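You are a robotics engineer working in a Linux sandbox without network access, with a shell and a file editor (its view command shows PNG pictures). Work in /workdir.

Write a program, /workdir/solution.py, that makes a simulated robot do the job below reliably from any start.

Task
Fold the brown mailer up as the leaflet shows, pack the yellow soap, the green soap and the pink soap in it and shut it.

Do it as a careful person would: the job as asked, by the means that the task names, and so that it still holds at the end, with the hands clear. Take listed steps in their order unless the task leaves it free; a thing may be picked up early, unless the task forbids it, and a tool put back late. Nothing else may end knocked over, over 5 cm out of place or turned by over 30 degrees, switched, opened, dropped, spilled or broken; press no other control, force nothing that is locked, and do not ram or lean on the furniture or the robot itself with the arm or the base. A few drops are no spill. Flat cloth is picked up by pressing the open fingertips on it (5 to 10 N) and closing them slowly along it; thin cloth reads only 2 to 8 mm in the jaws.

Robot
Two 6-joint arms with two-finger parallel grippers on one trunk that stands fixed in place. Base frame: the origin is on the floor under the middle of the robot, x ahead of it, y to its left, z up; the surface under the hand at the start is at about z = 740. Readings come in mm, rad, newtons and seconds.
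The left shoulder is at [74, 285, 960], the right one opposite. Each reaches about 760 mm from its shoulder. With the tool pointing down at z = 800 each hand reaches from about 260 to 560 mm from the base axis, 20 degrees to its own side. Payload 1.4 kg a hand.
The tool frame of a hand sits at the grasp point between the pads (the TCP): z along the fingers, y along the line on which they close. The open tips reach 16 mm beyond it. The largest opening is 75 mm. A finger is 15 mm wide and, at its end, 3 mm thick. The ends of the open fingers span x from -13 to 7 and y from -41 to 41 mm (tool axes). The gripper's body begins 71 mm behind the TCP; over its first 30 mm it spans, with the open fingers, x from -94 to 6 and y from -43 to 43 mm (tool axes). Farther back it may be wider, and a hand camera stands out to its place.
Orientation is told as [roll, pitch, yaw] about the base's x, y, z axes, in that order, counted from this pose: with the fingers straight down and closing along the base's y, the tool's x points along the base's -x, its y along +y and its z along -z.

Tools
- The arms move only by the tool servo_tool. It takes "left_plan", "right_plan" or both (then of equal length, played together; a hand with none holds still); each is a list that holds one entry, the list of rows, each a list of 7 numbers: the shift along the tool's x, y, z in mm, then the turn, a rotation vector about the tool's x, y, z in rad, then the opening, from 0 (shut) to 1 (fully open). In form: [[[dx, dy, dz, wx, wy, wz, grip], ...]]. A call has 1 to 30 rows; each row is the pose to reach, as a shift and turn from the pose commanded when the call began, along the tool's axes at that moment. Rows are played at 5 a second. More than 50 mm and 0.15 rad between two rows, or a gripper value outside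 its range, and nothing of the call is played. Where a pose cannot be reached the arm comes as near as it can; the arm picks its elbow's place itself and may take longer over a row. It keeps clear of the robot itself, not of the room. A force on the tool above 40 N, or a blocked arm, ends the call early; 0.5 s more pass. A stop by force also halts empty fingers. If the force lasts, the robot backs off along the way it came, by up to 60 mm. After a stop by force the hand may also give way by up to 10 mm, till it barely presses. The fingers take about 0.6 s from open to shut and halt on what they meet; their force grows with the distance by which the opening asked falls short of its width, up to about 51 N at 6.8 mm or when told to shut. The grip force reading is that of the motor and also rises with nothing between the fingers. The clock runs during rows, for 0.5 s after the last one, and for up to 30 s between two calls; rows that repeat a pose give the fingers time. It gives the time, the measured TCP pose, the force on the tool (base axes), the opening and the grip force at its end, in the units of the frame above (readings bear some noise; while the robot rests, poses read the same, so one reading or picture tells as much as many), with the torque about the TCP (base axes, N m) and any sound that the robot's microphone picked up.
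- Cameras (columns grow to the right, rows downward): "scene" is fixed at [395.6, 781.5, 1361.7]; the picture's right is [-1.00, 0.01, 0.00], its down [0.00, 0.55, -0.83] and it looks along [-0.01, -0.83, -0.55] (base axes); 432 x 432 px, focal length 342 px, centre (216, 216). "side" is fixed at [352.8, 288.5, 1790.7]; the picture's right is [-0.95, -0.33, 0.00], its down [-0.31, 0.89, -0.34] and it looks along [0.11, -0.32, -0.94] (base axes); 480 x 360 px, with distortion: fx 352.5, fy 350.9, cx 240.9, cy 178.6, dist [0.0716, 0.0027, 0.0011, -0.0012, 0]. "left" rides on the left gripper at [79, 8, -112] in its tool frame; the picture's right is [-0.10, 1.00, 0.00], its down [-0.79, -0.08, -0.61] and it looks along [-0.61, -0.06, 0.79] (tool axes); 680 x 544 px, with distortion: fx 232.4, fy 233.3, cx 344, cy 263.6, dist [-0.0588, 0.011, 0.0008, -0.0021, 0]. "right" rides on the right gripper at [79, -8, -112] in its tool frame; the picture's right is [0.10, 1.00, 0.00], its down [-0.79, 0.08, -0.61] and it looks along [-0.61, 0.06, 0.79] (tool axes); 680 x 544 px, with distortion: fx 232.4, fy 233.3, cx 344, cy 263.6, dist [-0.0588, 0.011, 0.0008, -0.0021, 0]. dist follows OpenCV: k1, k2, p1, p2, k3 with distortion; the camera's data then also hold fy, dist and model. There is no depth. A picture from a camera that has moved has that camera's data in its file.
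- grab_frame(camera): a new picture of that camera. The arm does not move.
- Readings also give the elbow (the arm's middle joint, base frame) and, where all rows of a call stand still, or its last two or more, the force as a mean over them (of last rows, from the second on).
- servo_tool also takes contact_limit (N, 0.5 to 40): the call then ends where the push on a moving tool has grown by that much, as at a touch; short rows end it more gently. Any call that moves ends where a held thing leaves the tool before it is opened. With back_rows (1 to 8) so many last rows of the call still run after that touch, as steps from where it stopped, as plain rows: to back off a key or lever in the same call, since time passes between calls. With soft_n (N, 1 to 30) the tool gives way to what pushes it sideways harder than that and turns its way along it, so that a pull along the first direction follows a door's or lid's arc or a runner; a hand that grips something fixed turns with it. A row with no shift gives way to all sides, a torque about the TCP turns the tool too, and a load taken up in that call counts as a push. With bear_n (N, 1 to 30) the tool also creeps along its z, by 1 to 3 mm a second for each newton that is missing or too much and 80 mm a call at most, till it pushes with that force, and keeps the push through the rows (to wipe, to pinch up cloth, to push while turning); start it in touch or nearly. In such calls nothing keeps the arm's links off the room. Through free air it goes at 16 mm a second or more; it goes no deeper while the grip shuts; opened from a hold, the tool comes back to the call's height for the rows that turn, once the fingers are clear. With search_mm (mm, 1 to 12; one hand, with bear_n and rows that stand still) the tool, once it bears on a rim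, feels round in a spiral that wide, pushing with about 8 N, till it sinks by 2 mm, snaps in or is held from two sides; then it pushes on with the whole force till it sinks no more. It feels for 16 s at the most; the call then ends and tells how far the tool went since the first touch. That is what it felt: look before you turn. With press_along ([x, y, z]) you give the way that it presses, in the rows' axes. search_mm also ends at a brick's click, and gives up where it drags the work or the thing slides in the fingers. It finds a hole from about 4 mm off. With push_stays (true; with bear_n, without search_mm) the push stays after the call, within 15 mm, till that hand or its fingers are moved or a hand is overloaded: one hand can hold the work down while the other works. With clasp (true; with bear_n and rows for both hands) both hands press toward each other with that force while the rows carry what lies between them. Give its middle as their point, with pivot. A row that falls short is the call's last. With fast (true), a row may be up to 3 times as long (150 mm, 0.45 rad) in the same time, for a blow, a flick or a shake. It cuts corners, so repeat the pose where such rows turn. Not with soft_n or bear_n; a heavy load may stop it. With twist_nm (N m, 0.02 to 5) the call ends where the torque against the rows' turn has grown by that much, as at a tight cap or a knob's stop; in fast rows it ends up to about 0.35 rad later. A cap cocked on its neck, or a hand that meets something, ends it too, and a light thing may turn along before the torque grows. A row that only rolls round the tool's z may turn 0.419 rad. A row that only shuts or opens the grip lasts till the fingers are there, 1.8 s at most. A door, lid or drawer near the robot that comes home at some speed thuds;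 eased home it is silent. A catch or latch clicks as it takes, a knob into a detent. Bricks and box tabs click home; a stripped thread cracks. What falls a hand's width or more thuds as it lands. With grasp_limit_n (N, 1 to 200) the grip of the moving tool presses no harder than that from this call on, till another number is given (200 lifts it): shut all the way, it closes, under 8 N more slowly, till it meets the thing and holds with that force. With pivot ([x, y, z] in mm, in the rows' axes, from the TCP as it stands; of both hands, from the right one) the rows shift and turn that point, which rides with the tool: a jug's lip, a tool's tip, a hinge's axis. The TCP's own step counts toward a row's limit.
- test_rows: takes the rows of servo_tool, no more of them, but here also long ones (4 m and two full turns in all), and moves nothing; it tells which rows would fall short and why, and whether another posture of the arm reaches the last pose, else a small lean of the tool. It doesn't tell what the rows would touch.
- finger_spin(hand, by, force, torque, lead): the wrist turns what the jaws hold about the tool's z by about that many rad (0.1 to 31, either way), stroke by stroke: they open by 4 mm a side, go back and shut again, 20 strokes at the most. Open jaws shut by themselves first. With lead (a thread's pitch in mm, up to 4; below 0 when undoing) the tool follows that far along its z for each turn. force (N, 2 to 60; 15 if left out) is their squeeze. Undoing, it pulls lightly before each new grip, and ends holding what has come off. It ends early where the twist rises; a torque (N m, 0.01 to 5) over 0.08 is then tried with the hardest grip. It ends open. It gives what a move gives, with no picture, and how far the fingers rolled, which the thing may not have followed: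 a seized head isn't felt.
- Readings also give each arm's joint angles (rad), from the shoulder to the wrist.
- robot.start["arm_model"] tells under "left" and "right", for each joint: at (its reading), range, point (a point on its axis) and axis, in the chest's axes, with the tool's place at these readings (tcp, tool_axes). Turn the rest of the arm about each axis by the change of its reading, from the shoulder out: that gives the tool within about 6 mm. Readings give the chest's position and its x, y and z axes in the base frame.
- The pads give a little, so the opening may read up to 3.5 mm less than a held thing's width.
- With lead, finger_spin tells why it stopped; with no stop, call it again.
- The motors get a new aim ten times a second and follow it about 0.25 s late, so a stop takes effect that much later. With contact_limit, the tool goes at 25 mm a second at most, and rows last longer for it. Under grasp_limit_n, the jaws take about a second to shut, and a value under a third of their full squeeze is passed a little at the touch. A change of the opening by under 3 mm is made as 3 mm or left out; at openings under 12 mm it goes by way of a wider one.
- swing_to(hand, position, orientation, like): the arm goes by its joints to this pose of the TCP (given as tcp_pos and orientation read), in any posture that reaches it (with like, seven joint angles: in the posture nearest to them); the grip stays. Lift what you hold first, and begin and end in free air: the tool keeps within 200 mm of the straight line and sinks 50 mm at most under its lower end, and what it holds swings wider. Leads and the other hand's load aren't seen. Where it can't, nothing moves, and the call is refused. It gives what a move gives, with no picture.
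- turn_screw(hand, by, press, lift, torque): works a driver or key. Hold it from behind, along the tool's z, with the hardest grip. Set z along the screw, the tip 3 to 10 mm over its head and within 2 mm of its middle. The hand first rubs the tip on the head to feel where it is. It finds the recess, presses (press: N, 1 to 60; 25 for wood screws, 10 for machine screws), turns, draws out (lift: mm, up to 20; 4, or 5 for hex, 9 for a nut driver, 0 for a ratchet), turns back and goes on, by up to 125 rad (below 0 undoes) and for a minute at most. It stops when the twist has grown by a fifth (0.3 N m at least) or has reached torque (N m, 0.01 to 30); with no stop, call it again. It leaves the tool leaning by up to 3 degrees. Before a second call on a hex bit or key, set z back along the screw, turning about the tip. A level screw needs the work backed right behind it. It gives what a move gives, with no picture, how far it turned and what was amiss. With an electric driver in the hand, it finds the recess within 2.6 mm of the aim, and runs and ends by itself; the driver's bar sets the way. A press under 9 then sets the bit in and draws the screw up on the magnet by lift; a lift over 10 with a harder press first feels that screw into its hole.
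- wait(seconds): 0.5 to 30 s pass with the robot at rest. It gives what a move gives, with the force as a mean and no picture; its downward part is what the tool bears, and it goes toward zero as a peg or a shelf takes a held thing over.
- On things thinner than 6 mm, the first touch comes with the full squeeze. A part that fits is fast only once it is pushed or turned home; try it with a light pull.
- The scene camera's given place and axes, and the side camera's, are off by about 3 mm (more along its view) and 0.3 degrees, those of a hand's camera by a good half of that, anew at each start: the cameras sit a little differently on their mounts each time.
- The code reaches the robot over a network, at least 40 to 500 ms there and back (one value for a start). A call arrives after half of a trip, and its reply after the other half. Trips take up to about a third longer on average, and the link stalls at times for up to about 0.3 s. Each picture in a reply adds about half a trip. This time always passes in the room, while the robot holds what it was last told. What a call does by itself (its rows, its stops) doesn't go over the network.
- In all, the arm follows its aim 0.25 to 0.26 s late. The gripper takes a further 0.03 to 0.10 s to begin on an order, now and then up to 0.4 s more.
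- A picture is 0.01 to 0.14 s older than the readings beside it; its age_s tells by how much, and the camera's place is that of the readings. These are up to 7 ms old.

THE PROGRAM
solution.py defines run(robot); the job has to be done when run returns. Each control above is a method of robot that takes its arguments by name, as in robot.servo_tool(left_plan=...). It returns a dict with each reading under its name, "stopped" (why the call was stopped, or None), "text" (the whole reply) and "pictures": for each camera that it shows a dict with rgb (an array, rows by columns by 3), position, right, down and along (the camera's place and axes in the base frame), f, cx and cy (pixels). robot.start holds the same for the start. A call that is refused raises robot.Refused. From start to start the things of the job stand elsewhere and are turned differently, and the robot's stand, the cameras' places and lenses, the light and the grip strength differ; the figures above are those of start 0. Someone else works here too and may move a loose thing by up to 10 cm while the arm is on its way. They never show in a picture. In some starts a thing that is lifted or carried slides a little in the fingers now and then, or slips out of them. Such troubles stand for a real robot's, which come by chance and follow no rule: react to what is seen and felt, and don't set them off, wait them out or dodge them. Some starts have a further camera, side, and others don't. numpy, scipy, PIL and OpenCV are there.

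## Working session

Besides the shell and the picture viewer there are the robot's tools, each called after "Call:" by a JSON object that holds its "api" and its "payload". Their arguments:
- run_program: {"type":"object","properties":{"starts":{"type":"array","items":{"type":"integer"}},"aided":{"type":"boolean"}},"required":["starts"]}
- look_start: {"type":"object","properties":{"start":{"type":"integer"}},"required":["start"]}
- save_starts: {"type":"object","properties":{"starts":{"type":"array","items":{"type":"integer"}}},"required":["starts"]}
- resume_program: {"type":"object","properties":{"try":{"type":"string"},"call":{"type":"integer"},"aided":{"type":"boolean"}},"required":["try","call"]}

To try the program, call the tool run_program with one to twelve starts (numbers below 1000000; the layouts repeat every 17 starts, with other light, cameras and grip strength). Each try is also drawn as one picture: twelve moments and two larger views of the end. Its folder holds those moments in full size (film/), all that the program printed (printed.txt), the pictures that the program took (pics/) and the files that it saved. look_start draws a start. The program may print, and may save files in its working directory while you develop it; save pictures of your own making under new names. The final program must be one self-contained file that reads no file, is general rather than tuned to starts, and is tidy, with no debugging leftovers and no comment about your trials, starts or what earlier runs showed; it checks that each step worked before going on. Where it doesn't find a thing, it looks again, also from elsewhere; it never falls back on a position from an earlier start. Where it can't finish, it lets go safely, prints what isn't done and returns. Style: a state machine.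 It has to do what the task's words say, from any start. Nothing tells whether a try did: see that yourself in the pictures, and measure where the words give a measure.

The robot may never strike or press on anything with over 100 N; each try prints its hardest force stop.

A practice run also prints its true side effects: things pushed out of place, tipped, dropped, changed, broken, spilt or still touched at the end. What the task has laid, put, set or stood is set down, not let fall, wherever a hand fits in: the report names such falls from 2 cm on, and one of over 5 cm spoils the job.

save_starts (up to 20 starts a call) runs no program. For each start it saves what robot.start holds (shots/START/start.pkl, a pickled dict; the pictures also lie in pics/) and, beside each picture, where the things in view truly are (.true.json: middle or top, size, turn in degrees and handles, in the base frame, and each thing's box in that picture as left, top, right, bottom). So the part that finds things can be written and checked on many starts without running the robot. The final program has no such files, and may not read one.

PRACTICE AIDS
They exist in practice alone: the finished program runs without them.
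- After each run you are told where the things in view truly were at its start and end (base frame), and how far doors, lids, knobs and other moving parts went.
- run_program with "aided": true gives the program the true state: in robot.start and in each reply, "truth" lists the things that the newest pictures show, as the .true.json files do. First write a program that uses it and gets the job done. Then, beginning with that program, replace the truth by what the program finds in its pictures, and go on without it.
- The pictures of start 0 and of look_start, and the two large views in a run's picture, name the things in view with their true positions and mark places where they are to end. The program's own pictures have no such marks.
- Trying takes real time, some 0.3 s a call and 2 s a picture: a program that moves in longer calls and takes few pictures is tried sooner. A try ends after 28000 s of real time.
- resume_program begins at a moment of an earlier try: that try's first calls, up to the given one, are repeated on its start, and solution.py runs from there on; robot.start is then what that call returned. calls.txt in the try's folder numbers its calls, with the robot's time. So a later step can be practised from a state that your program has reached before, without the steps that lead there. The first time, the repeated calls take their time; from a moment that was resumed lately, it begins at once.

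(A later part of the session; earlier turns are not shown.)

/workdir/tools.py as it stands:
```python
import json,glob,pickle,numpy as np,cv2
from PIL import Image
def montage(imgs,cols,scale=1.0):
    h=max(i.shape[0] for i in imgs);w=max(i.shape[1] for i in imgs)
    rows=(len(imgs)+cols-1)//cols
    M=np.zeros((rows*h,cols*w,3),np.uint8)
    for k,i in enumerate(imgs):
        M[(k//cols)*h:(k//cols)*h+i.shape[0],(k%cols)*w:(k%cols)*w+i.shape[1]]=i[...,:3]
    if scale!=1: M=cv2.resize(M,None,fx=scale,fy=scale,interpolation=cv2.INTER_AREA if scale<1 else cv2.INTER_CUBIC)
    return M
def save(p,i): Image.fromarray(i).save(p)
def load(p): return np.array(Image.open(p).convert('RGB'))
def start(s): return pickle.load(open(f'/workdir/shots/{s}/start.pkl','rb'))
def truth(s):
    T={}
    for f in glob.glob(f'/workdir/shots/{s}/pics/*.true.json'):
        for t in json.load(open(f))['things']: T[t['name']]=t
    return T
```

Call:
{"api": "run_program", "payload": {"starts": [0], "aided": true}}

```text
start 0: the program ran to its end; ended at 6 s after 6 calls; force stops 0; side effects: none; picture: runs/002_start0/film.png
truly, at the start (base frame, mm): brown mailer middle [371.0, -9.0, 741.0], turned -105.0 degrees; yellow soap middle [337.0, 270.0, 748.0], turned -115.0 degrees; brown mailer inside top [375.0, -10.0, 743.0], turned -105.0 degrees; green soap middle [333.0, -352.0, 748.0], turned -125.0 degrees; pink soap middle [510.0, -338.0, 748.0], turned -106.0 degrees; brown mailer right inner wall middle [320.0, -201.0, 741.0], turned to -0.0 degrees (shut 90.0, open 0.0); brown mailer right wall top middle [329.0, -168.0, 741.0], turned to -0.0 degrees (shut 90.0, open 0.0); brown mailer right outer wall middle [338.0, -134.0, 741.0], turned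 to -0.0 degrees (shut 90.0, open 0.0); brown mailer right back ear middle [420.0, -143.0, 741.0], turned to 0.0 degrees (shut 90.0, open 0.0); brown mailer front wall middle [291.0, 12.0, 741.0], turned to 0.0 degrees (shut 90.0, open 0.0); brown mailer right front ear middle [262.0, -102.0, 741.0], turned to -0.0 degrees (shut 90.0, open 0.0); brown mailer left front ear middle [322.0, 126.0, 741.0], turned to -0.0 degrees (shut 90.0, open 0.0); brown mailer right lid wing middle [502.0, -157.0, 741.0], turned to 0.0 degrees (shut 90.0, open 0.0); brown mailer left outer wall middle [404.0, 117.0, 741.0], turned to -0.0 degrees (shut 90.0, open 0.0); brown mailer back wall middle [452.0, -30.0, 741.0], turned to -0.0 degrees (shut 90.0, open 0.0); brown mailer left wall top middle [413.0, 151.0, 741.0], turned to -0.0 degrees (shut 90.0, open 0.0)
truly, at the end (base frame, mm): brown mailer middle [371.0, -9.0, 741.0], turned -105.0 degrees; yellow soap middle [337.0, 270.0, 748.0], turned -115.0 degrees; brown mailer inside top [375.0, -10.0, 743.0], turned -105.0 degrees; green soap middle [333.0, -352.0, 748.0], turned -125.0 degrees; pink soap middle [510.0, -338.0, 748.0], turned -106.0 degrees; brown mailer left inner wall middle [422.0, 183.0, 741.0], turned to -0.0 degrees (shut 90.0, open 0.0); brown mailer left wall top middle [413.0, 151.0, 741.0], turned to -0.0 degrees (shut 90.0, open 0.0); brown mailer left front ear middle [322.0, 126.0, 741.0], turned to -0.0 degrees (shut 90.0, open 0.0); brown mailer right inner wall middle [320.0, -201.0, 741.0], turned to -0.0 degrees (shut 90.0, open 0.0); brown mailer right wall top middle [329.0, -168.0, 741.0], turned to -0.0 degrees (shut 90.0, open 0.0); brown mailer left outer wall middle [404.0, 117.0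, 741.0], turned to -0.0 degrees (shut 90.0, open 0.0); brown mailer right outer wall middle [338.0, -134.0, 741.0], turned to -0.0 degrees (shut 90.0, open 0.0); brown mailer right back ear middle [420.0, -143.0, 741.0], turned to 0.0 degrees (shut 90.0, open 0.0); brown mailer right front ear middle [262.0, -102.0, 741.0], turned to -0.0 degrees (shut 90.0, open 0.0); brown mailer left back ear middle [480.0, 84.0, 741.0], turned to 0.0 degrees (shut 90.0, open 0.0); brown mailer right lid wing middle [502.0, -157.0, 741.0], turned to 0.0 degrees (shut 90.0, open 0.0)
truly, parts that move: brown mailer right inner wall turns from 90 (shut) to 0 (open) degrees: -0 at the start, -0 to -0 on the way, -0 at the end; brown mailer right wall top turns from 90 (shut) to 0 (open) degrees: -0 at the start, -0 to -0 on the way, -0 at the end; brown mailer right outer wall turns from 90 (shut) to 0 (open) degrees: -0 at the start, -0 to -0 on the way, -0 at the end; brown mailer right back ear turns from 90 (shut) to 0 (open) degrees: 0 at the start, 0 to 0 on the way, 0 at the end; brown mailer front wall turns from 90 (shut) to 0 (open) degrees: 0 at the start, 0 to 0 on the way, 0 at the end; brown mailer right front ear turns from 90 (shut) to 0 (open) degrees: -0 at the start, -0 to -0 on the way, -0 at the end; brown mailer left front ear turns from 90 (shut) to 0 (open) degrees: -0 at the start, -0 to -0 on the way, -0 at the end; brown mailer right lid wing turns from 90 (shut) to 0 (open) degrees: 0 at the start, 0 to 0 on the way, 0 at the end
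nt wall', 'centre': [291.0, 12.0, 741.0], 'moves': 'turns', 'axis': [0.26, 0.97, 0.0], 'pivot': [321.0, 4.0, 741.0], 'now': 0.0, 'shut_open': [90.0, 0.0]}, {'name': 'brown mailer right lid wing', 'centre': [502.0, -157.0, 741.0], 'handles': [[506.0, -182.0, 741.0]], 'moves': 'turns', 'axis': [-0.97, 0.26, 0.0], 'pivot': [506.0, -134.0, 741.0], 'now': 0.0, 'shut_open': [90.0, 0.0]}, {'name': 'brown mailer left outer wall', 'centre': [404.0, 117.0, 741.0], 'moves': 'turns', 'axis': [0.97, -0.26, 0.0], 'pivot': [396.0, 86.0, 741.0], 'now': -0.0, 'shut_open': [90.0, 0.0]}, {'name': 'brown mailer left wall top', 'centre': [413.0, 151.0, 741.0], 'moves': 'turns', 'axis': [0.97, -0.26, 0.0], 'pivot': [412.0, 147.0, 741.0], 'now': -0.0, 'shut_open': [90.0, 0.0]}, {'name': 'brown mailer left inner wall', 'centre': [422.0, 183.0, 741.0], 'handles': [[428.0, 206.0, 741.0]], 'moves': 'turns', 'axis': [0.97, -0.26, 0.0], 'pivot': [414.0, 154.0, 741.0], 'now': -0.0, 'shut_open': [90.0, 0.0]}], 'pictures': {}}
time_s: 4.3
left_tcp_pos: [345.5, 250.2, 902.8]
left_orientation: [0.01, 0.01, 0.033]
left_wrist_force: [-0.7, -0.8, 1.4]
left_ft_torque: [0.04, 0.05, 0.0]
left_gripper_width: 74.9
left_grip_force: 0.0
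left_joint angles: [0.15, 0.284, 0.0, 1.812, 1.059, 1.58, 0.183]
left_elbow: [152.9, 285.9, 1213.1]
right_tcp_pos: [338.5, -204.3, 953.6]
right_orientation: [0.007, -0.005, 0.01]
right_wrist_force: [-0.3, -0.2, -0.2]
right_ft_torque: [0.03, 0.0, 0.0]
right_gripper_width: 74.9
right_grip_force: 0.1
right_joint angles: [0.288, 0.243, 0.0, 1.656, 1.236, 1.566, 0.278]
right_elbow: [140.0, -275.9, 1215.9]
chest position: [-0.1, 0.1, 960.0]
chest axes: [[1.0, 0.0, 0.0], [0.0, 1.0, 0.0], [0.0, 0.0, 1.0]]
time_s: 5.9
left_tcp_pos: [349.6, 251.0, 901.2]
left_orientation: [0.007, -0.003, 0.01]
left_wrist_force: [-0.8, 0.1, 1.2]
left_mean force: [-1.04, -0.19, 1.17]
left_ft_torque: [0.04, 0.02, 0.04]
left_gripper_width: 74.9
left_grip_force: 0.1
left_joint angles: [0.148, 0.286, 0.0, 1.812, 1.04, 1.58, 0.159]
left_elbow: [153.9, 286.0, 1213.0]
right_tcp_pos: [338.5, -204.4, 953.6]
right_orientation: [0.007, -0.005, 0.01]
right_wrist_force: [0.2, -0.5, 0.5]
right_mean force: [-0.05, -0.17, 0.1]
right_ft_torque: [-0.03, 0.02, 0.02]
right_gripper_width: 74.9
right_grip_force: 0.0
right_joint angles: [0.286, 0.243, 0.0, 1.656, 1.236, 1.566, 0.278]
right_elbow: [140.0, -275.9, 1215.9]
chest position: [-0.1, 0.1, 960.0]
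chest axes: [[1.0, 0.0, 0.0], [0.0, 1.0, 0.0], [0.0, 0.0, 1.0]]
```

```bash
cd /workdir; ls -R runs; cat runs/002_start0/calls.txt; cut -c1-1500 runs/002_start0/printed.txt | head -90
```

```text
runs:
002_start0

runs/002_start0:
calls.txt
film
film.png
pics
printed.txt
solution.py

runs/002_start0/film:
00_0s.png
01_0s.png
02_0s.png
03_3s.png
04_3s.png
05_3s.png
06_3s.png
07_3s.png
08_3s.png
09_6s.png
10_6s.png
11_6s.png

runs/002_start0/pics:
000_left.json
000_left.png
000_right.json
000_right.png
000_scene.json
000_scene.png
000_side.json
000_side.png
003_scene.json
003_scene.png
1 1.4 s servo_tool
2 3.0 s wait
3 3.1 s grab_frame
4 3.2 s test_rows
5 4.3 s swing_to
6 5.9 s wait
/workdir/runs/002_start0 ['.link', 'solution.py', 'printed.txt', 'pics'] 3.13.15 (main, Aug  5 2026, 12:25:43) [GCC 15.3.0] ['Refused', 'start']
True
{'stopped': None, 'time_s': 0.0, 'left_tcp_pos': [273.3, 30.6, 985.0], 'left_orientation': [0.0, -0.011, -0.009], 'left_wrist_force': [-0.5, 0.1, -0.4], 'left_ft_torque': [-0.01, -0.04, 0.03], 'left_gripper_width': 74.9, 'left_grip_force': 0.0, 'left_joint angles': [0.813, 0.387, 0.0, 1.339, 1.408, 1.578, 0.803], 'left_elbow': [142.1, 213.1, 1204.0], 'right_tcp_pos': [338.5, -204.5, 953.6], 'right_orientation': [0.007, -0.005, 0.009], 'right_wrist_force': [-0.7, 0.1, -0.2], 'right_ft_torque': [0.02, -0.01, 0.0], 'right_gripper_width': 74.9, 'right_grip_force': 0.0, 'right_joint angles': [0.286, 0.243, 0.0, 1.656, 1.236, 1.566, 0.278], 'right_elbow': [140.0, -275.9, 1215.9], 'chest position': [-0.1, 0.1, 960.0], 'chest axes': [[1.0, 0.0, 0.0], [0.0, 1.0, 0.0], [0.0, 0.0, 1.0]], 'truth': [{'name': 'brown mailer', 'centre': [371.0, -9.0, 741.0], 'size': [196.0, 103.0, 3.0], 'yaw': -105.0, 'tilt': 0, 'foot_top_z': [740.0, 743.0]}, {'name': 'yellow soap',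 'centre': [337.0, 270.0, 748.0], 'size': [42.0, 64.0, 17.0], 'yaw': -115.0, 'tilt': 0, 'foot_top_z': [740.0, 757.0]}, {'name': 'brown mailer inside', 'top': [375.0, -10.0, 743.0], 'size': [152.0, 76.0], 'yaw': -105.0}, {'name': 'green soap', 'centre': [333.0, -352.0, 748.0], 'size': [42.0, 64.0, 17.0], 'yaw': -125.0, 'tilt': 0, 'foot_top_z': [740.0, 757.0]}, {'name': 'pink soap', 'centre': [510.0, -338.0, 748.0], 'size': [42.0, 64.0, 17.0], 'yaw': -106.0, 'tilt': 0, 'foot_top_z': [740.0, 757.0]}, {'name': 'brown mailer right inne
0.8232641220092773 dict_keys(['stopped', 'text', 'time_s', 'left_tcp_pos', 'left_orientation', 'left_wrist_force', 'left_ft_torque', 'left_gripper_width', 'left_grip_force', 'left_joint angles', 'left_elbow', 'right_tcp_pos', 'right_orientation', 'right_wrist_force', 'right_ft_torque', 'right_gripper_width', 'right_grip_force', 'right_joint angles', 'right_elbow', "left joints allow a turn about the tool's z of", 'chest position', 'chest axes', 'truth', 'pictures']) time_s: 1.4
left_tcp_pos: [273.0, 130.4, 985.2]
left_orientation: [0.011, -0.003, 0.008]
left_wrist_force: [2.5, -2.1, 2.2]
left_ft_torque: [0.03, 0.01, 0.05]
left_gripper_width: 74.9
left_grip_force: 0.0
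left_joint angles: [0.588, 0.138, 0.0, 1.658, 1.349, 1.581, 0.597]
left_elbow: [107.0, 269.1, 1221.8]
right_tcp_pos: [338.5, -204.4, 953.7]
right_orientation: [0.007, -0.005, 0.009]
right_wrist_force: [0.5, 0.2, -0.2]
right_ft_torque: [0.04, -0.01, 0.0]
right_gripper_width: 74.9
right_grip_force: 0.1
right_joint angles: [0.286, 0.243, 0.0, 1.656, 1.236, 1.566, 0.278]
right_elbow: [140.0, -275.9, 1215.9]
left joints allow a turn about the tool's z of: [2.793, -1.396]
chest position: [-0.1, 0.1, 960.0]
chest axes: [[1.0, 0.0, 0.0], [0.0, 1.0, 0.0], [0.0, 0.0, 1.0]] dict_keys([])
[{'name': 'brown mailer', 'centre': [371.0, -9.0, 741.0], 'size': [196.0, 103.0, 3.0], 'yaw': -105.0, 'tilt': 0, 'foot_top_z': [740.0, 743.0]}, {'name': 'yellow soap', 'centre': [337.0, 270.0, 748.0], 'size': [42.0, 64.0, 17.0], 'yaw': -115.0, 'tilt': 0, 'foot_top_z': [740.0, 757.0]}, {'name': 'brown mailer inside', 'top': [375.0, -10.0, 743.0], 'size': [152.0, 76.0], 'yaw': -105.0}, {'name': 'green soap', 'centre': [333.0, -352.0, 748.0], 'size': [42.0, 64.0, 17.0], 'yaw': -125.0, 'tilt': 0, 'foot_top_z': [740.0, 757.0]}, {'name': 'pink soap', 'centre': [510.0, -338.0, 748.0], 'size': [42.0, 64.0, 17.0], 'yaw': -106.0, 'tilt': 0, 'foot_top_z': [740.0, 757.0]}, {'name': 'brown mailer right inner wall', 'centre': [320.0, -201.0, 741.0], 'handles': [[315.0, -224.0, 741.0]], 'moves': 'turns', 'axis': [-0.97, 0.26, 0.0], 'pivot': [328.0, -171.0, 741.0], 'now': -0.0, 'shut_open': [90.0, 0.0]}, {'name': 'brown mailer right wall top', 'centre': [329.0, -168.0, 741.0], 'moves': 'turns', 'axis': [-0.97, 0.26, 0.0], 'pivot': [330.0, -165.0, 741.0], 'now': -0.0, 'shut_open': [90.0, 0.0]}, {'name': 'brown mailer right outer wall', 'centre': [338.0, -134.0, 741.0], 'moves': 'turns', 'axis': [-0.97, 0.26, 0.0],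 'pivot': [346.0, -104.0, 741.0], 'now': -0.0, 'shut_open': [90.0, 0.0]}, {'name': 'brown mailer right back ear', 'centre': [420.0, -143.0, 741.0], 'handles': [[412.0, -159.0, 741.0]], 'moves': 'turns', 'axis': [-0.97, 0.26, 0.0], 'pivot': [428.0, -122.0, 741.0], 'now': 0.0, 'shut_op
0.8347032070159912 dict_keys(['stopped', 'text', 'time_s', 'left_tcp_pos', 'left_orientation', 'left_wrist_force', 'left_mean force', 'left_ft_torque', 'left_gripper_width', 'left_grip_force', 'left_joint angles', 'left_elbow', 'right_tcp_pos', 'right_orientation', 'right_wrist_force', 'right_mean force', 'right_ft_torque', 'right_gripper_width', 'right_grip_force', 'right_joint angles', 'right_elbow', 'chest position', 'chest axes', 'truth', 'pictures']) time_s: 3.0
left_tcp_pos: [273.8, 130.7, 984.7]
left_orientation: [0.009, -0.007, 0.0]
left_wrist_force: [2.2, -1.5, 0.5]
left_mean force: [2.72, -2.23, 1.38]
left_ft_torque: [0.04, -0.01, 0.04]
left_gripper_width: 74.9
left_grip_force: 0.0
left_joint angles: [0.586, 0.136, 0.0, 1.66, 1.344, 1.581, 0.586]
left_elbow: [106.0, 268.9, 1222.0]
right_tcp_pos: [338.5, -204.4, 953.6]
right_orientation: [0.007, -0.005, 0.01]
right_wrist_force: [-0.5, -0.6, 0.1]
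right_mean force: [0.08, 0.04, 0.33]
right_ft_torque: [0.0, 0.0, -0.01]
right_gripper_width: 74.9
right_grip_force: 0.0
right_joint angles: [0.286, 0.243, 0.0, 1.656, 1.236, 1.566, 0.278]
right_elbow: [140.0, -275.9, 1215.9]
chest position: [-0.1, 0.1, 960.0]
chest axes: [[1.0, 0.0, 0.0], [0.0, 1.0, 0.0], [0.0, 0.0, 1.0]]
[{'name': 'brown mailer', 'centre': [371.0, -9.0, 741.0], 'size': [196.0, 103.0, 3.0], 'yaw': -105.0, 'tilt': 0, 'foot_top_z': [740.0, 743.0]}, {'name': 'yellow soap', 'centre': [337.0, 270.0, 748.0], 'size': [42.0, 64.0, 17.0], 'yaw': -115.0, 'tilt': 0, 'foot_top_z': [740.0, 757.0]}, {'name': 'brown mailer inside', 'top': [375.0, -10.0, 743.0], 'size': [152.0, 76.0], 'yaw': -105.0}, {'name': 'green soap', 'centre': [333.0, -352.0, 748.0], 'size': [42.0, 64.0, 17.0], 'yaw': -125.0, 'tilt': 0, 'foot_top_z': [740.0, 757.0]}, {'name': 'pink soap', 'centre': [510.0, -338.0, 748.0], 'size': [42.0, 64.0, 17.0], 'yaw': -106.0, 'tilt': 0, 'foot_top_z': [740.0, 757.0]}, {'name': 'brown mailer right inner wall', 'centre': [320.0, -201.0, 741.0], 'handles': [[315.0, -224.0, 741.0]], 'moves': 'turns', 'axis': [-0.97, 0.26, 0.0], 'pivot': [328.0, -171.0, 741.0], 'now': -0.0, 'shut_open': [90.0, 0.0]}, {'name': 'brown mailer right wall top', 'centre': [329.0, -168.0, 741.0], 'moves': 'turns', 'axis': [-0.97, 0.26, 0.0], 'pivot': [330.0, -165.0, 741.0], 'now': -0.0, 'shut_open': [90.0, 0.0]}, {'name': 'brown mailer right outer wall', 'centre': [338.0, -134.0, 741.0], 'moves': 'turns', 'axis': [-0.97, 0.26, 0.0], 'pivot': [346.0, -104.0, 741.0], 'now': -0.0, 'shut_open': [90.0, 0.0]}, {'name': 'brown mailer right back ear', 'centre': [420.0, -143.0, 741.0], 'handles': [[412.0, -159.0, 741.0]], 'moves': 'turns', 'axis': [-0.97, 0.26, 0.0], 'pivot': [428.0, -122.0, 741.0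], 'now': 0.0, 'shut_op
0.34395289421081543 dict_keys(['stopped', 'text', 'taken', 'truth', 'pictures']) taken
[{'name': 'brown mailer', 'centre': [371.0, -9.0, 741.0], 'size': [196.0, 103.0, 3.0], 'yaw': -105.0, 'tilt': 0, 'foot_top_z': [740.0, 743.0]}, {'name': 'yellow soap', 'centre': [337.0, 270.0, 748.0], 'size': [42.0, 64.0, 17.0], 'yaw': -115.0, 'tilt': 0, 'foot_top_z': [740.0, 757.0]}, {'name': 'brown mailer inside', 'top': [375.0, -10.0, 743.0], 'size': [152.0, 76.0], 'yaw': -105.0}, {'name': 'green soap', 'centre': [333.0, -352.0, 748.0], 'size': [42.0, 64.0, 17.0], 'yaw': -125.0, 'tilt': 0, 'foot_top_z': [740.0, 757.0]}, {'name': 'pink soap', 'centre': [510.0, -338.0, 748.0], 'size': [42.0, 64.0, 17.0], 'yaw': -106.0, 'tilt': 0, 'foot_top_z': [740.0, 757.0]}, {'name': 'brown mailer right inner wall', 'centre': [320.0, -201.0, 741.0], 'handles': [[315.0, -224.0, 741.0]], 'moves': 'turns', 'axis': [-0.97, 0.26, 0.0], 'pivot': [328.0, -171.0, 741.0], 'now': -0.0, 'shut_open': [90.0, 0.0]}, {'name': 'brown mailer right wall top', 'centre': [329.0, -168.0, 741.0], 'moves': 'turns', 'axis': [-0.97, 0.26, 0.0], 'pivot': [330.0, -165.0, 741.0], 'now': -0.0, 'shut_open': [90.0, 0.0]}, {'name': 'brown mailer right outer wall', 'centre': [338.0, -134.0, 741.0], 'moves': 'turns', 'axis': [-0.97, 0.26, 0.0], 'pivot': [346.0, -104.0, 741.0], 'now': -0.0, 'shut_open': [90.0, 0.0]}, {'name': 'brown mailer right back ear', 'centre': [420.0, -143.0, 741.0], 'handles': [[412.0, -159.0, 741.0]], 'moves': 'turns', 'axis': [-0.97, 0.26, 0.0], 'pivot': [428.0, -122.0, 741.0], 'now': 0.0, 'shut_op
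{'stopped': None, 'text': 'left hand would fall short: row 2 (row 2: joint 4 at its end (1 is at the shoulder); short by 381.0 mm and 0.0 rad; no clear posture reaches the last pose from here)', 'left hand would fall short': 'row 2 (row 2: joint 4 at its end (1 is at the shoulder); short by 381.0 mm and 0.0 rad; no clear posture reaches the last pose from here)', 'truth': [{'name': 'brown mailer', 'centre': [371.0, -9.0, 741.0], 'size': [196.0, 103.0, 3.0], 'yaw': -105.0, 'tilt': 0, 'foot_top_z': [740.0, 743.0]}, {'name': 'yellow soap', 'centre': [337.0, 270.0, 748.0], 'size': [42.0, 64.0, 17.0], 'yaw': -115.0, 'tilt': 0, 'foot_top_z': [740.0, 757.0]}, {'name': 'brown mailer inside', 'top': [375.0, -10.0, 743.0], 'size': [152.0, 76.0], 'yaw': -105.0}, {'name': 'green soap', 'centre': [333.0, -352.0, 748.0], 'size': [42.0, 64.0, 17.0], 'yaw': -125.0, 'tilt': 0, 'foot_top_z': [740.0, 757.0]}, {'name': 'pink soap', 'centre': [510.0, -338.0, 748.0], 'size': [42.0, 64.0, 17.0], 'yaw': -106.0, 'tilt': 0, 'foot_top_z': [740.0, 757.0]}, {'name': 'brown mailer right inner wall', 'centre': [320.0, -201.0, 741.0], 'handles': [[315.0, -224.0, 741.0]], 'moves': 'turns', 'axis': [-0.97, 0.26, 0.0], 'pivot': [328.0, -171.0, 741.0], 'now': -0.0, 'shut_open': [90.0, 0.0]}, {'name': 'brown mailer right wall top', 'centre': [329.0, -168.0, 741.0], 'moves': 'turns', 'axis': [-0.97, 0.26, 0.0], 'pivot': [330.0, -165.0, 741.0], 'now': -0.0, 'shut_open': [90.0, 0.0]}, {'name': 'brown mailer right o
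time_s: 4.3
left_tcp_pos: [345.5, 250.2, 902.8]
left_orientation: [0.01, 0.01, 0.033]
left_wrist_force: [-0.7, -0.8, 1.4]
left_ft_torque: [0.04, 0.05, 0.0]
left_gripper_width: 74.9
left_grip_force: 0.0
left_joint angles: [0.15, 0.284, 0.0, 1.812, 1.059, 1.58, 0.183]
left_elbow: [152.9, 285.9, 1213.1]
right_tcp_pos: [338.5, -204.3, 953.6]
right_orientation: [0.007, -0.005, 0.01]
right_wrist_force: [-0.3, -0.2, -0.2]
right_ft_torque: [0.03, 0.0, 0.0]
right_gripper_width: 74.9
right_grip_force: 0.1
right_joint angles: [0.288, 0.243, 0.0, 1.656, 1.236, 1.566, 0.278]
right_elbow: [140.0, -275.9, 1215.9]
chest position: [-0.1, 0.1, 960.0]
chest axes: [[1.0, 0.0, 0.0], [0.0, 1.0, 0.0], [0.0, 0.0, 1.0]]
time_s: 5.9
left_tcp_pos: [349.6, 251.0, 901.2]
left_orientation: [0.007, -0.003, 0.01]
left_wrist_force: [-0.8, 0.1, 1.2]
left_mean force: [-1.04, -0.19, 1.17]
left_ft_torque: [0.04, 0.02, 0.04]
left_gripper_width: 74.9
left_grip_force: 0.1
left_joint angles: [0.148, 0.286, 0.0, 1.812, 1.04, 1.58, 0.159]
left_elbow: [153.9, 286.0, 1213.0]
right_tcp_pos: [338.5, -204.4, 953.6]
right_orientation: [0.007, -0.005, 0.01]
right_wrist_force: [0.2, -0.5, 0.5]
right_mean force: [-0.05, -0.17, 0.1]
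right_ft_torque: [-0.03, 0.02, 0.02]
right_gripper_width: 74.9
right_grip_force: 0.0
right_joint angles: [0.286, 0.243, 0.0, 1.656, 1.236, 1.566, 0.278]
right_elbow: [140.0, -275.9, 1215.9]
chest position: [-0.1, 0.1, 960.0]
chest axes: [[1.0, 0.0, 0.0], [0.0, 1.0, 0.0], [0.0, 0.0, 1.0]]
```

View /workdir/runs/002_start0/film.png

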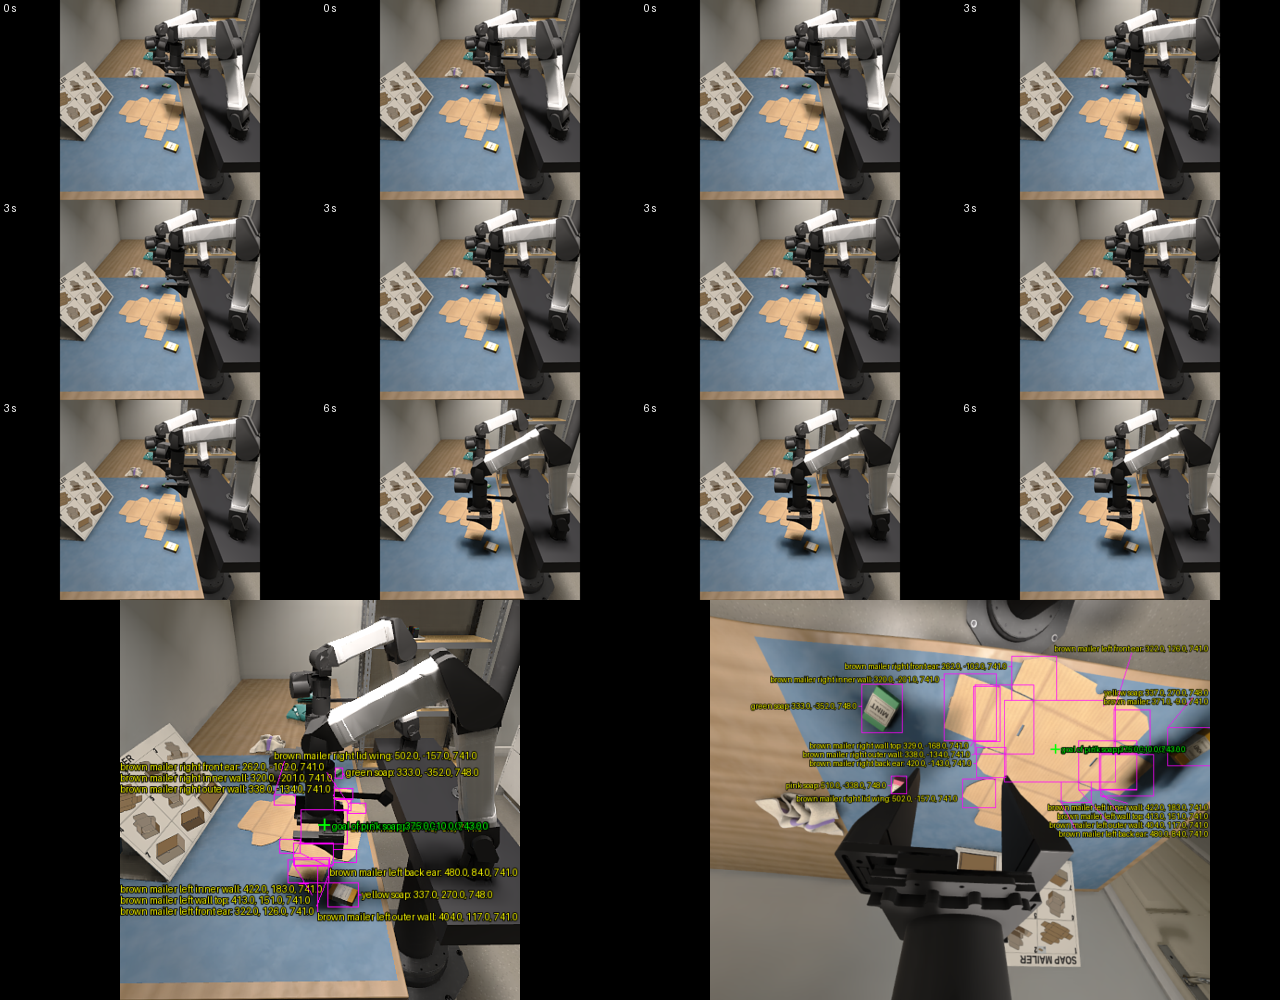

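```bash
mkdir -p /workdir/dev && cd /workdir/dev && cat > core.py <<'EOF'
import numpy as np, cv2
from scipy.spatial.transform import Rotation as Rot

R_DOWN = np.diag([-1.0, 1.0, -1.0])
EX, EY, EZ = np.eye(3)
rad, deg = np.radians, np.degrees

def vec(*a): return np.array(a, float)
def unit(v): return np.asarray(v, float) / np.linalg.norm(v)
def rotv(w):
    return cv2.Rodrigues(np.asarray(w, float).reshape(3))[0]
def logr(R): return Rot.from_matrix(R).as_rotvec()
def pose(R=None, p=(0, 0, 0)):
    T = np.eye(4)
    if R is not None: T[:3, :3] = R
    T[:3, 3] = p
    return T
def inv(T): return pose(T[:3, :3].T, -T[:3, :3].T @ T[:3, 3])
def apply(T, P): return np.asarray(P, float) @ T[:3, :3].T + T[:3, 3]
def hinge(point, axis, ang):
    R = rotv(np.asarray(axis, float) * ang)
    return pose(R, np.asarray(point, float) - R @ np.asarray(point, float))
def from_rpy(o): return Rot.from_euler('xyz', o).as_matrix() @ R_DOWN
def to_rpy(R): return Rot.from_matrix(R @ R_DOWN.T).as_euler('xyz')
def between(A, B, t):
    return pose(A[:3, :3] @ rotv(t * logr(A[:3, :3].T @ B[:3, :3])), A[:3, 3] + t * (B[:3, 3] - A[:3, 3]))
def gap(A, B):
    return np.linalg.norm(A[:3, 3] - B[:3, 3]), np.linalg.norm(logr(A[:3, :3].T @ B[:3, :3]))

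class Kin:
    USED = [0, 1, 3, 4, 5, 6]
    def __init__(s, m, chest=(0, 0, 960)):
        u = s.USED
        s.at = np.array(m['at'])[u]; s.lo, s.hi = np.array(m['range'])[u].T
        s.pt = np.array(m['point'])[u] + chest
        s.ax = np.array([unit(a) for a in np.array(m['axis'])[u]])
        U, _, V = np.linalg.svd(np.array(m['tool_axes']).T)
        s.T0 = pose(U @ V, np.array(m['tcp']) + chest)
    def chain(s, q):
        T = np.eye(4); P = []; A = []
        for i in range(6):
            P.append(apply(T, s.pt[i])); A.append(T[:3, :3] @ s.ax[i])
            T = T @ hinge(s.pt[i], s.ax[i], q[i] - s.at[i])
        return T @ s.T0, np.array(P), np.array(A)
    def fk(s, q): return s.chain(q)[0]
    def ik(s, goal, q0, n=40):
        q = np.array(q0, float)
        for _ in range(n):
            T, P, A = s.chain(q)
            e = np.r_[goal[:3, 3] - T[:3, 3], 200 * logr(goal[:3, :3] @ T[:3, :3].T)]
            if np.linalg.norm(e) < 0.2: break
            J = np.vstack([np.cross(A, T[:3, 3] - P).T, 200 * A.T])
            d = np.linalg.solve(J.T @ J + 100 * np.eye(6), J.T @ e)
            q = np.clip(q + d * min(1, 0.4 / np.abs(d).max()), s.lo, s.hi)
        return q, np.linalg.norm(e)
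EOF
python3 -c "
import sys; sys.path.insert(0,'..')
from tools import *; from core import *
np.set_printoptions(precision=1,suppress=True,linewidth=200)
for s in (0,7):
  d=start(s)
  for h in ('left','right'):
    K=Kin(d['arm_model'][h])
    T,P,A=K.chain([0,0,np.pi/2,np.pi/2,np.pi/2,0]); print(h);print(T);print(np.c_[P,A]); print(K.lo,K.hi)
K=Kin(start(0)['arm_model']['left'])
print(K.fk([0.148, 0.286, 1.812, 1.04, 1.58, 0.159]))
"
```

```text
left
[[  -1.    -0.    -0.   281. ]
 [  -0.     1.    -0.   300. ]
 [   0.    -0.    -1.  1043.7]
 [   0.     0.     0.     1. ]]
[[  60.   300.   919.1    0.     0.    -1. ]
 [  79.9  300.   960.    -0.     1.     0. ]
 [  80.   299.9 1224.    -0.     1.     0. ]
 [ 325.1  300.  1284.    -0.     1.    -0. ]
 [ 364.5  300.  1210.     1.     0.    -0. ]
 [ 325.   300.  1174.7    0.     0.     1. ]]
[-2.6 -1.5  0.  -1.5  0.  -2.1] [3.  2.1 3.1 1.5 3.1 2.1]
right
[[  -1.    -0.    -0.   281. ]
 [  -0.     1.    -0.  -300. ]
 [   0.    -0.    -1.  1043.7]
 [   0.     0.     0.     1. ]]
[[  60.  -300.   919.1    0.     0.     1. ]
 [  80.  -300.   960.     0.     1.     0. ]
 [  79.9 -300.  1224.     0.     1.    -0. ]
 [ 325.  -300.  1284.     0.     1.    -0. ]
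 [ 364.5 -300.  1210.1   -1.     0.     0. ]
 [ 325.  -300.  1174.7   -0.    -0.    -1. ]]
[-2.6 -1.5  0.  -1.5  0.  -2.1] [3.  2.1 3.1 1.5 3.1 2.1]
left
[[  -1.    -0.    -0.   281. ]
 [  -0.     1.     0.   300.1]
 [   0.     0.    -1.  1043.8]
 [   0.     0.     0.     1. ]]
[[  60.   300.   919.1    0.     0.    -1. ]
 [  80.   300.   960.     0.     1.     0. ]
 [  80.   300.  1224.     0.     1.     0. ]
 [ 325.1  300.  1284.     0.     1.    -0. ]
 [ 364.6  300.  1210.1    1.     0.    -0. ]
 [ 325.1  300.  1174.7    0.    -0.     1. ]]
[-2.6 -1.5  0.  -1.5  0.  -2.1] [3.  2.1 3.1 1.5 3.1 2.1]
right
[[  -1.     0.     0.   281.1]
 [   0.     1.    -0.  -300. ]
 [  -0.    -0.    -1.  1043.6]
 [   0.     0.     0.     1. ]]
[[  60.  -300.   919.1    0.     0.     1. ]
 [  80.  -300.   960.     0.     1.     0. ]
 [  80.  -300.  1223.9    0.     1.    -0. ]
 [ 325.  -300.  1284.     0.     1.     0. ]
 [ 364.5 -300.  1210.    -1.     0.    -0. ]
 [ 325.  -300.  1174.7    0.    -0.    -1. ]]
[-2.6 -1.5  0.  -1.5  0.  -2.1] [3.  2.1 3.1 1.5 3.1 2.1]
[[ -1.   -0.    0.  349.8]
 [ -0.    1.    0.  251.3]
 [ -0.    0.   -1.  901.3]
 [  0.    0.    0.    1. ]]
```

```bash
cd /workdir/dev && cat >> core.py <<'EOF'

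def arm_ik(side, T):
    """Joint angles for a tool pose, and the least margin (rad) to a joint limit; None if out of reach."""
    sg = 1.0 if side == 'left' else -1.0
    x, z = T[:3, 0], T[:3, 2]
    w = T[:3, 3] - 44.0 * x - 166.3 * z - vec(60, 300 * sg, 960)
    az = np.arctan2(w[1], w[0])
    er, et = vec(np.cos(az), np.sin(az), 0), vec(-np.sin(az), np.cos(az), 0)
    d = unit(vec(z @ er, z[2]))
    r, h = np.hypot(w[0], w[1]) - 20 - 74 * d[0], w[2] - 74 * d[1]
    L1, L2, off = 264.0, np.hypot(245, 60), np.arctan2(60, 245)
    D = np.hypot(r, h)
    if D > L1 + L2 - 1 or D < 60: return None, -1.0
    up = np.arctan2(h, r) + np.arccos((L1**2 + D**2 - L2**2) / (2 * L1 * D))
    inner = np.arccos((L1**2 + L2**2 - D**2) / (2 * L1 * L2))
    q2, q3 = np.pi / 2 - up, np.pi - inner + off
    q4 = (np.pi / 2 - q2 - q3) - np.arctan2(d[1], d[0])
    q4 = (q4 + np.pi) % (2 * np.pi) - np.pi
    lean = np.arcsin(np.clip(z @ et, -1, 1))
    a5 = -d[1] * er + d[0] * EZ
    roll = np.arctan2(np.cross(-a5, x) @ z, -a5 @ x)
    q = vec(-sg * az, q2, q3, q4, np.pi / 2 + sg * lean, -sg * roll)
    lo, hi = vec(-2.58, -1.53, 0.035, -1.535, 0.035, -2.059), vec(3.02, 2.06, 3.05, 1.535, 3.106, 2.059)
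    return q, float(min((q - lo).min(), (hi - q).min(), q3 - off))
EOF
python3 -c "
import sys; sys.path.insert(0,'..')
from tools import *; from core import *
np.set_printoptions(precision=3,suppress=True,linewidth=200)
rng=np.random.default_rng(0)
for h in ('left','right'):
  K=Kin(start(0)['arm_model'][h])
  for i in range(4):
    q=np.array([0,0.4,1.5,0.7,1.57,0])+rng.uniform(-.6,.6,6)
    print(q, arm_ik(h,K.fk(q))[0]-q)
"
```

```text
[0.164 0.124 0.949 0.12  1.946 0.495] [-0.  0.  0. -0. -0.  0.]
[ 0.128  0.675  1.552  1.222  1.949 -0.597] [ 0.  0. -0.  0. -0.  0.]
[ 0.429 -0.16   1.776  0.311  2.006  0.05 ] [-0.  0.  0. -0. -0.  0.]
[-0.24   0.307  0.934  0.249  1.775  0.177] [-0.  0.  0. -0. -0.  0.]
[0.138 0.26  2.097 1.277 1.793 0.181] [-0.  0.  0. -0.  0. -0.]
[ 0.226  0.267  1.062  0.966  1.6   -0.228] [-0.  0. -0.  0.  0. -0.]
[-0.017  0.867  2.021  0.529  1.656 -0.214] [-0.  0.  0. -0.  0. -0.]
[0.113 0.205 1.37  1.168 1.243 0.148] [ 0.  0.  0. -0.  0. -0.]
```

```bash
cd /workdir/dev && cat >> core.py <<'EOF'

SIDES = ('left', 'right')

class Cam:
    def __init__(s, d):
        s.rgb = d.get('rgb'); s.p = np.array(d['position'], float)
        U, _, V = np.linalg.svd(np.array([d['right'], d['down'], d['along']], float).T)
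        s.R = U @ V
        s.f = vec(d['f'], d.get('fy', d['f'])); s.c = vec(d['cx'], d['cy'])
        s.dist = np.array(d.get('dist', [0] * 5), float)
    def project(s, P):
        Q = (np.asarray(P, float) - s.p) @ s.R
        z = np.maximum(Q[..., 2], 1e-3)
        x, y = Q[..., 0] / z, Q[..., 1] / z
        k1, k2, p1, p2, k3 = s.dist
        r2 = np.minimum(x * x + y * y, 9)
        k = 1 + r2 * (k1 + r2 * (k2 + r2 * k3))
        return np.stack([x * k + 2 * p1 * x * y + p2 * (r2 + 2 * x * x), y * k + p1 * (r2 + 2 * y * y) + 2 * p2 * x * y], -1) * s.f + s.c
    def rays(s, uv):
        K = np.array([[s.f[0], 0, s.c[0]], [0, s.f[1], s.c[1]], [0, 0, 1]])
        n = cv2.undistortPointsIter(np.asarray(uv, float).reshape(-1, 1, 2), K, s.dist, None, None, (3, 20, 1e-6)).reshape(-1, 2)
        return np.c_[n, np.ones(len(n))] @ s.R.T
    def on_plane(s, uv, z):
        d = s.rays(uv)
        return s.p + d * ((z - s.p[2]) / d[:, 2:])

class Rig:
    def __init__(s, robot):
        s.robot = robot; s.take(robot.start)
        s.cmd = {h: s.tcp(h) for h in SIDES}
        s.grip = {h: min(1.0, s.last[h + '_gripper_width'] / 74.9) for h in SIDES}
    def take(s, r):
        if 'left_tcp_pos' in r: s.last = r
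        if 'truth' in r: s.truth = {t['name'].replace('brown mailer ', ''): t for t in r['truth']}
        return r
    def tcp(s, h): return pose(from_rpy(s.last[h + '_orientation']), s.last[h + '_tcp_pos'])
    def force(s, h): return np.array(s.last.get(h + '_mean force', s.last[h + '_wrist_force']))
    def width(s, h): return s.last[h + '_gripper_width']
    def wait(s, t=0.5): return s.take(s.robot.wait(seconds=t))
    def snap(s, name): return Cam(s.take(s.robot.grab_frame(camera=name))['pictures'][name])
    def swing(s, h, T):
        q, _ = arm_ik(h, T)
        r = s.take(s.robot.swing_to(hand=h, position=T[:3, 3].tolist(), orientation=to_rpy(T[:3, :3]).tolist(), like=np.insert(q, 2, 0).tolist()))
        s.cmd[h] = T.copy()
        return r
    def rows(s, plans, **kw):
        n = max(len(p) for p in plans.values())
        for k in range(0, n, 30):
            args = {}
            for h, p in plans.items():
                p = (p + [p[-1]] * n)[k:min(n, k + 30)]
                B = inv(s.cmd[h])
                args[h + '_plan'] = [[[*map(float, (B @ T)[:3, 3]), *map(float, logr((B @ T)[:3, :3])), float(g)] for T, g in p]]
            r = s.take(s.robot.servo_tool(**args, **kw))
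            for h, p in plans.items():
                s.cmd[h], s.grip[h] = p[min(len(p), k + 30) - 1]
                if r['stopped']: s.cmd[h] = s.tcp(h)
            if r['stopped']: break
        return r
    def path(s, h, goals, grip=None, step=30.0, turn=0.13, hold=0):
        g = s.grip[h] if grip is None else grip
        out = []; A = s.cmd[h]
        for B in (goals if isinstance(goals, list) else [goals]):
            d, a = gap(A, B)
            n = max(1, int(np.ceil(max(d / step, a / turn) - 1e-6)))
            out += [(between(A, B, (i + 1) / n), g) for i in range(n)]
            A = B
        return out + [out[-1]] * hold
    def go(s, h, goals, grip=None, step=30.0, turn=0.13, hold=0, **kw):
        return s.rows({h: s.path(h, goals, grip, step, turn, hold)}, **kw)
    def jaws(s, h, g, **kw): return s.rows({h: [(s.cmd[h], g)]}, **kw)

def tool(p, z=(0, 0, -1), x=(-1, 0, 0)):
    z = unit(z); x = np.asarray(x, float); x = unit(x - (x @ z) * z)
    return pose(np.c_[x, np.cross(z, x), z], p)
EOF
cat > /workdir/solution.py <<'EOF'
import sys; sys.path.insert(0,'/workdir/dev')
import exp
def run(robot): exp.run(robot)
EOF
cat > exp.py <<'EOF'
from core import *
import pickle
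def run(robot):
    g=Rig(robot); out=[]
    g.swing('left',tool([330,170,900]))
    # right camera looks along +y
    a=rad(52)
    R=tool([330,-30,900],z=(0,np.cos(a),-np.sin(a)),x=(0,-1,0))
    R=tool([330,20,830],z=(0,0.5,-0.87),x=(0,-1,0))
    print(arm_ik('right',R))
    g.swing('right',R); g.wait(1)
    for gr in (1,0):
        g.jaws('left',gr)
        for yaw in (0,-45,-90,45):
            T=tool([330,190,880],x=rotv(EZ*rad(yaw))@vec(-1,0,0))
            print(yaw,arm_ik('left',T)[1])
            g.go('left',T); g.wait(1)
            c=g.snap('right'); c2=g.snap('scene')
            out.append((gr,g.tcp('left'),g.tcp('right'),c,c2))
    out.append(g.snap('left'))
    pickle.dump(out,open('out.pkl','wb'))
EOF
```

```text
(no output)
```

Call:
{"api": "run_program", "payload": {"starts": [0]}}

```text
start 0: the program ran to its end; ended at 41 s after 38 calls; force stops 0; side effects: none; picture: runs/003_start0/film.png
truly, at the start (base frame, mm): brown mailer middle [371.0, -9.0, 741.0], turned -105.0 degrees; yellow soap middle [337.0, 270.0, 748.0], turned -115.0 degrees; brown mailer inside top [375.0, -10.0, 743.0], turned -105.0 degrees; green soap middle [333.0, -352.0, 748.0], turned -125.0 degrees; pink soap middle [510.0, -338.0, 748.0], turned -106.0 degrees; brown mailer right inner wall middle [320.0, -201.0, 741.0], turned to -0.0 degrees (shut 90.0, open 0.0); brown mailer right wall top middle [329.0, -168.0, 741.0], turned to -0.0 degrees (shut 90.0, open 0.0); brown mailer right outer wall middle [338.0, -134.0, 741.0], turned to -0.0 degrees (shut 90.0, open 0.0); brown mailer right back ear middle [420.0, -143.0, 741.0], turned to 0.0 degrees (shut 90.0, open 0.0); brown mailer front wall middle [291.0, 12.0, 741.0],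 turned to 0.0 degrees (shut 90.0, open 0.0); brown mailer right front ear middle [262.0, -102.0, 741.0], turned to -0.0 degrees (shut 90.0, open 0.0); brown mailer left front ear middle [322.0, 126.0, 741.0], turned to -0.0 degrees (shut 90.0, open 0.0); brown mailer right lid wing middle [502.0, -157.0, 741.0], turned to 0.0 degrees (shut 90.0, open 0.0); brown mailer left outer wall middle [404.0, 117.0, 741.0], turned to -0.0 degrees (shut 90.0, open 0.0); brown mailer back wall middle [452.0, -30.0, 741.0], turned to -0.0 degrees (shut 90.0, open 0.0); brown mailer left wall top middle [413.0, 151.0, 741.0], turned to -0.0 degrees (shut 90.0, open 0.0)
truly, at the end (base frame, mm): brown mailer middle [371.0, -9.0, 741.0], turned -105.0 degrees; yellow soap middle [337.0, 270.0, 748.0], turned -115.0 degrees; brown mailer inside top [375.0, -10.0, 743.0], turned -105.0 degrees; green soap middle [333.0, -352.0, 748.0], turned -125.0 degrees; pink soap middle [510.0, -338.0, 748.0], turned -106.0 degrees; brown mailer front wall middle [291.0, 12.0, 741.0], turned to 0.0 degrees (shut 90.0, open 0.0); brown mailer left front ear middle [322.0, 126.0, 741.0], turned to -0.0 degrees (shut 90.0, open 0.0); brown mailer left outer wall middle [404.0, 117.0, 741.0], turned to -0.0 degrees (shut 90.0, open 0.0); brown mailer back wall middle [452.0, -30.0, 741.0], turned to -0.0 degrees (shut 90.0, open 0.0); brown mailer right front ear middle [262.0, -102.0, 741.0], turned to -0.0 degrees (shut 90.0, open 0.0); brown mailer left wall top middle [413.0, 151.0, 741.0], turned to -0.0 degrees (shut 90.0, open 0.0); brown mailer left inner wall middle [422.0, 183.0, 741.0], turned to -0.0 degrees (shut 90.0, open 0.0); brown mailer right outer wall middle [338.0, -134.0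, 741.0], turned to -0.0 degrees (shut 90.0, open 0.0); brown mailer left back ear middle [480.0, 84.0, 741.0], turned to 0.0 degrees (shut 90.0, open 0.0); brown mailer right back ear middle [420.0, -143.0, 741.0], turned to 0.0 degrees (shut 90.0, open 0.0); brown mailer lid middle [530.0, -51.0, 741.0], turned to -0.0 degrees (shut 90.0, open 0.0)
truly, parts that move: brown mailer right inner wall turns from 90 (shut) to 0 (open) degrees: -0 at the start, -0 to -0 on the way, -0 at the end; brown mailer right wall top turns from 90 (shut) to 0 (open) degrees: -0 at the start, -0 to -0 on the way, -0 at the end; brown mailer right outer wall turns from 90 (shut) to 0 (open) degrees: -0 at the start, -0 to -0 on the way, -0 at the end; brown mailer right back ear turns from 90 (shut) to 0 (open) degrees: 0 at the start, 0 to 0 on the way, 0 at the end; brown mailer front wall turns from 90 (shut) to 0 (open) degrees: 0 at the start, 0 to 0 on the way, 0 at the end; brown mailer right front ear turns from 90 (shut) to 0 (open) degrees: -0 at the start, -0 to -0 on the way, -0 at the end; brown mailer left front ear turns from 90 (shut) to 0 (open) degrees: -0 at the start, -0 to -0 on the way, -0 at the end; brown mailer right lid wing turns from 90 (shut) to 0 (open) degrees: 0 at the start, 0 to 0 on the way, 0 at the end
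(array([ 0.79508823,  0.47736612,  1.87466931,  0.40020153,  1.2143894 ,
       -0.70470989]), 1.1347984701719012)
0 0.5775741276028856
-45 0.577775392404799
-90 0.6000921339967353
45 0.5996978380092279
0 0.5775741276028856
-45 0.577775392404799
-90 0.6000921339967353
45 0.5996978380092279
```

```bash
cd /workdir/dev && python3 -c "
import sys; sys.path.insert(0,'..')
from tools import *; from core import *
o=pickle.load(open('../runs/003_start0/out.pkl','rb'))
ims=[]
for gr,TL,TR,c,c2 in o[:8]:
    # resample on the plane through the left TCP that faces the right camera
    n=TL[:3,3]-c.p; ax=np.argmax(np.abs(n@TL[:3,:2]))
    u,v=np.meshgrid(np.arange(-130,130,.5),np.arange(-220,40,.5))
    P=np.stack([u*(ax==1),u*(ax==0),v],-1)
    uv=c.project(apply(TL,P)).astype(np.float32)
    im=cv2.remap(c.rgb,uv[...,0],uv[...,1],cv2.INTER_CUBIC)
    im=(255*(im/255.)**.55).astype(np.uint8)
    ims.append(im)
save('../tmp/m.png',montage([ims[i] for i in (0,1,2,4,5,6)],3))
save('../tmp/m2.png',montage([(255*(i/255.)**.55).astype(np.uint8) for i in (o[0][3].rgb,o[8].rgb)],2))
"
```

```text
(no output)
```

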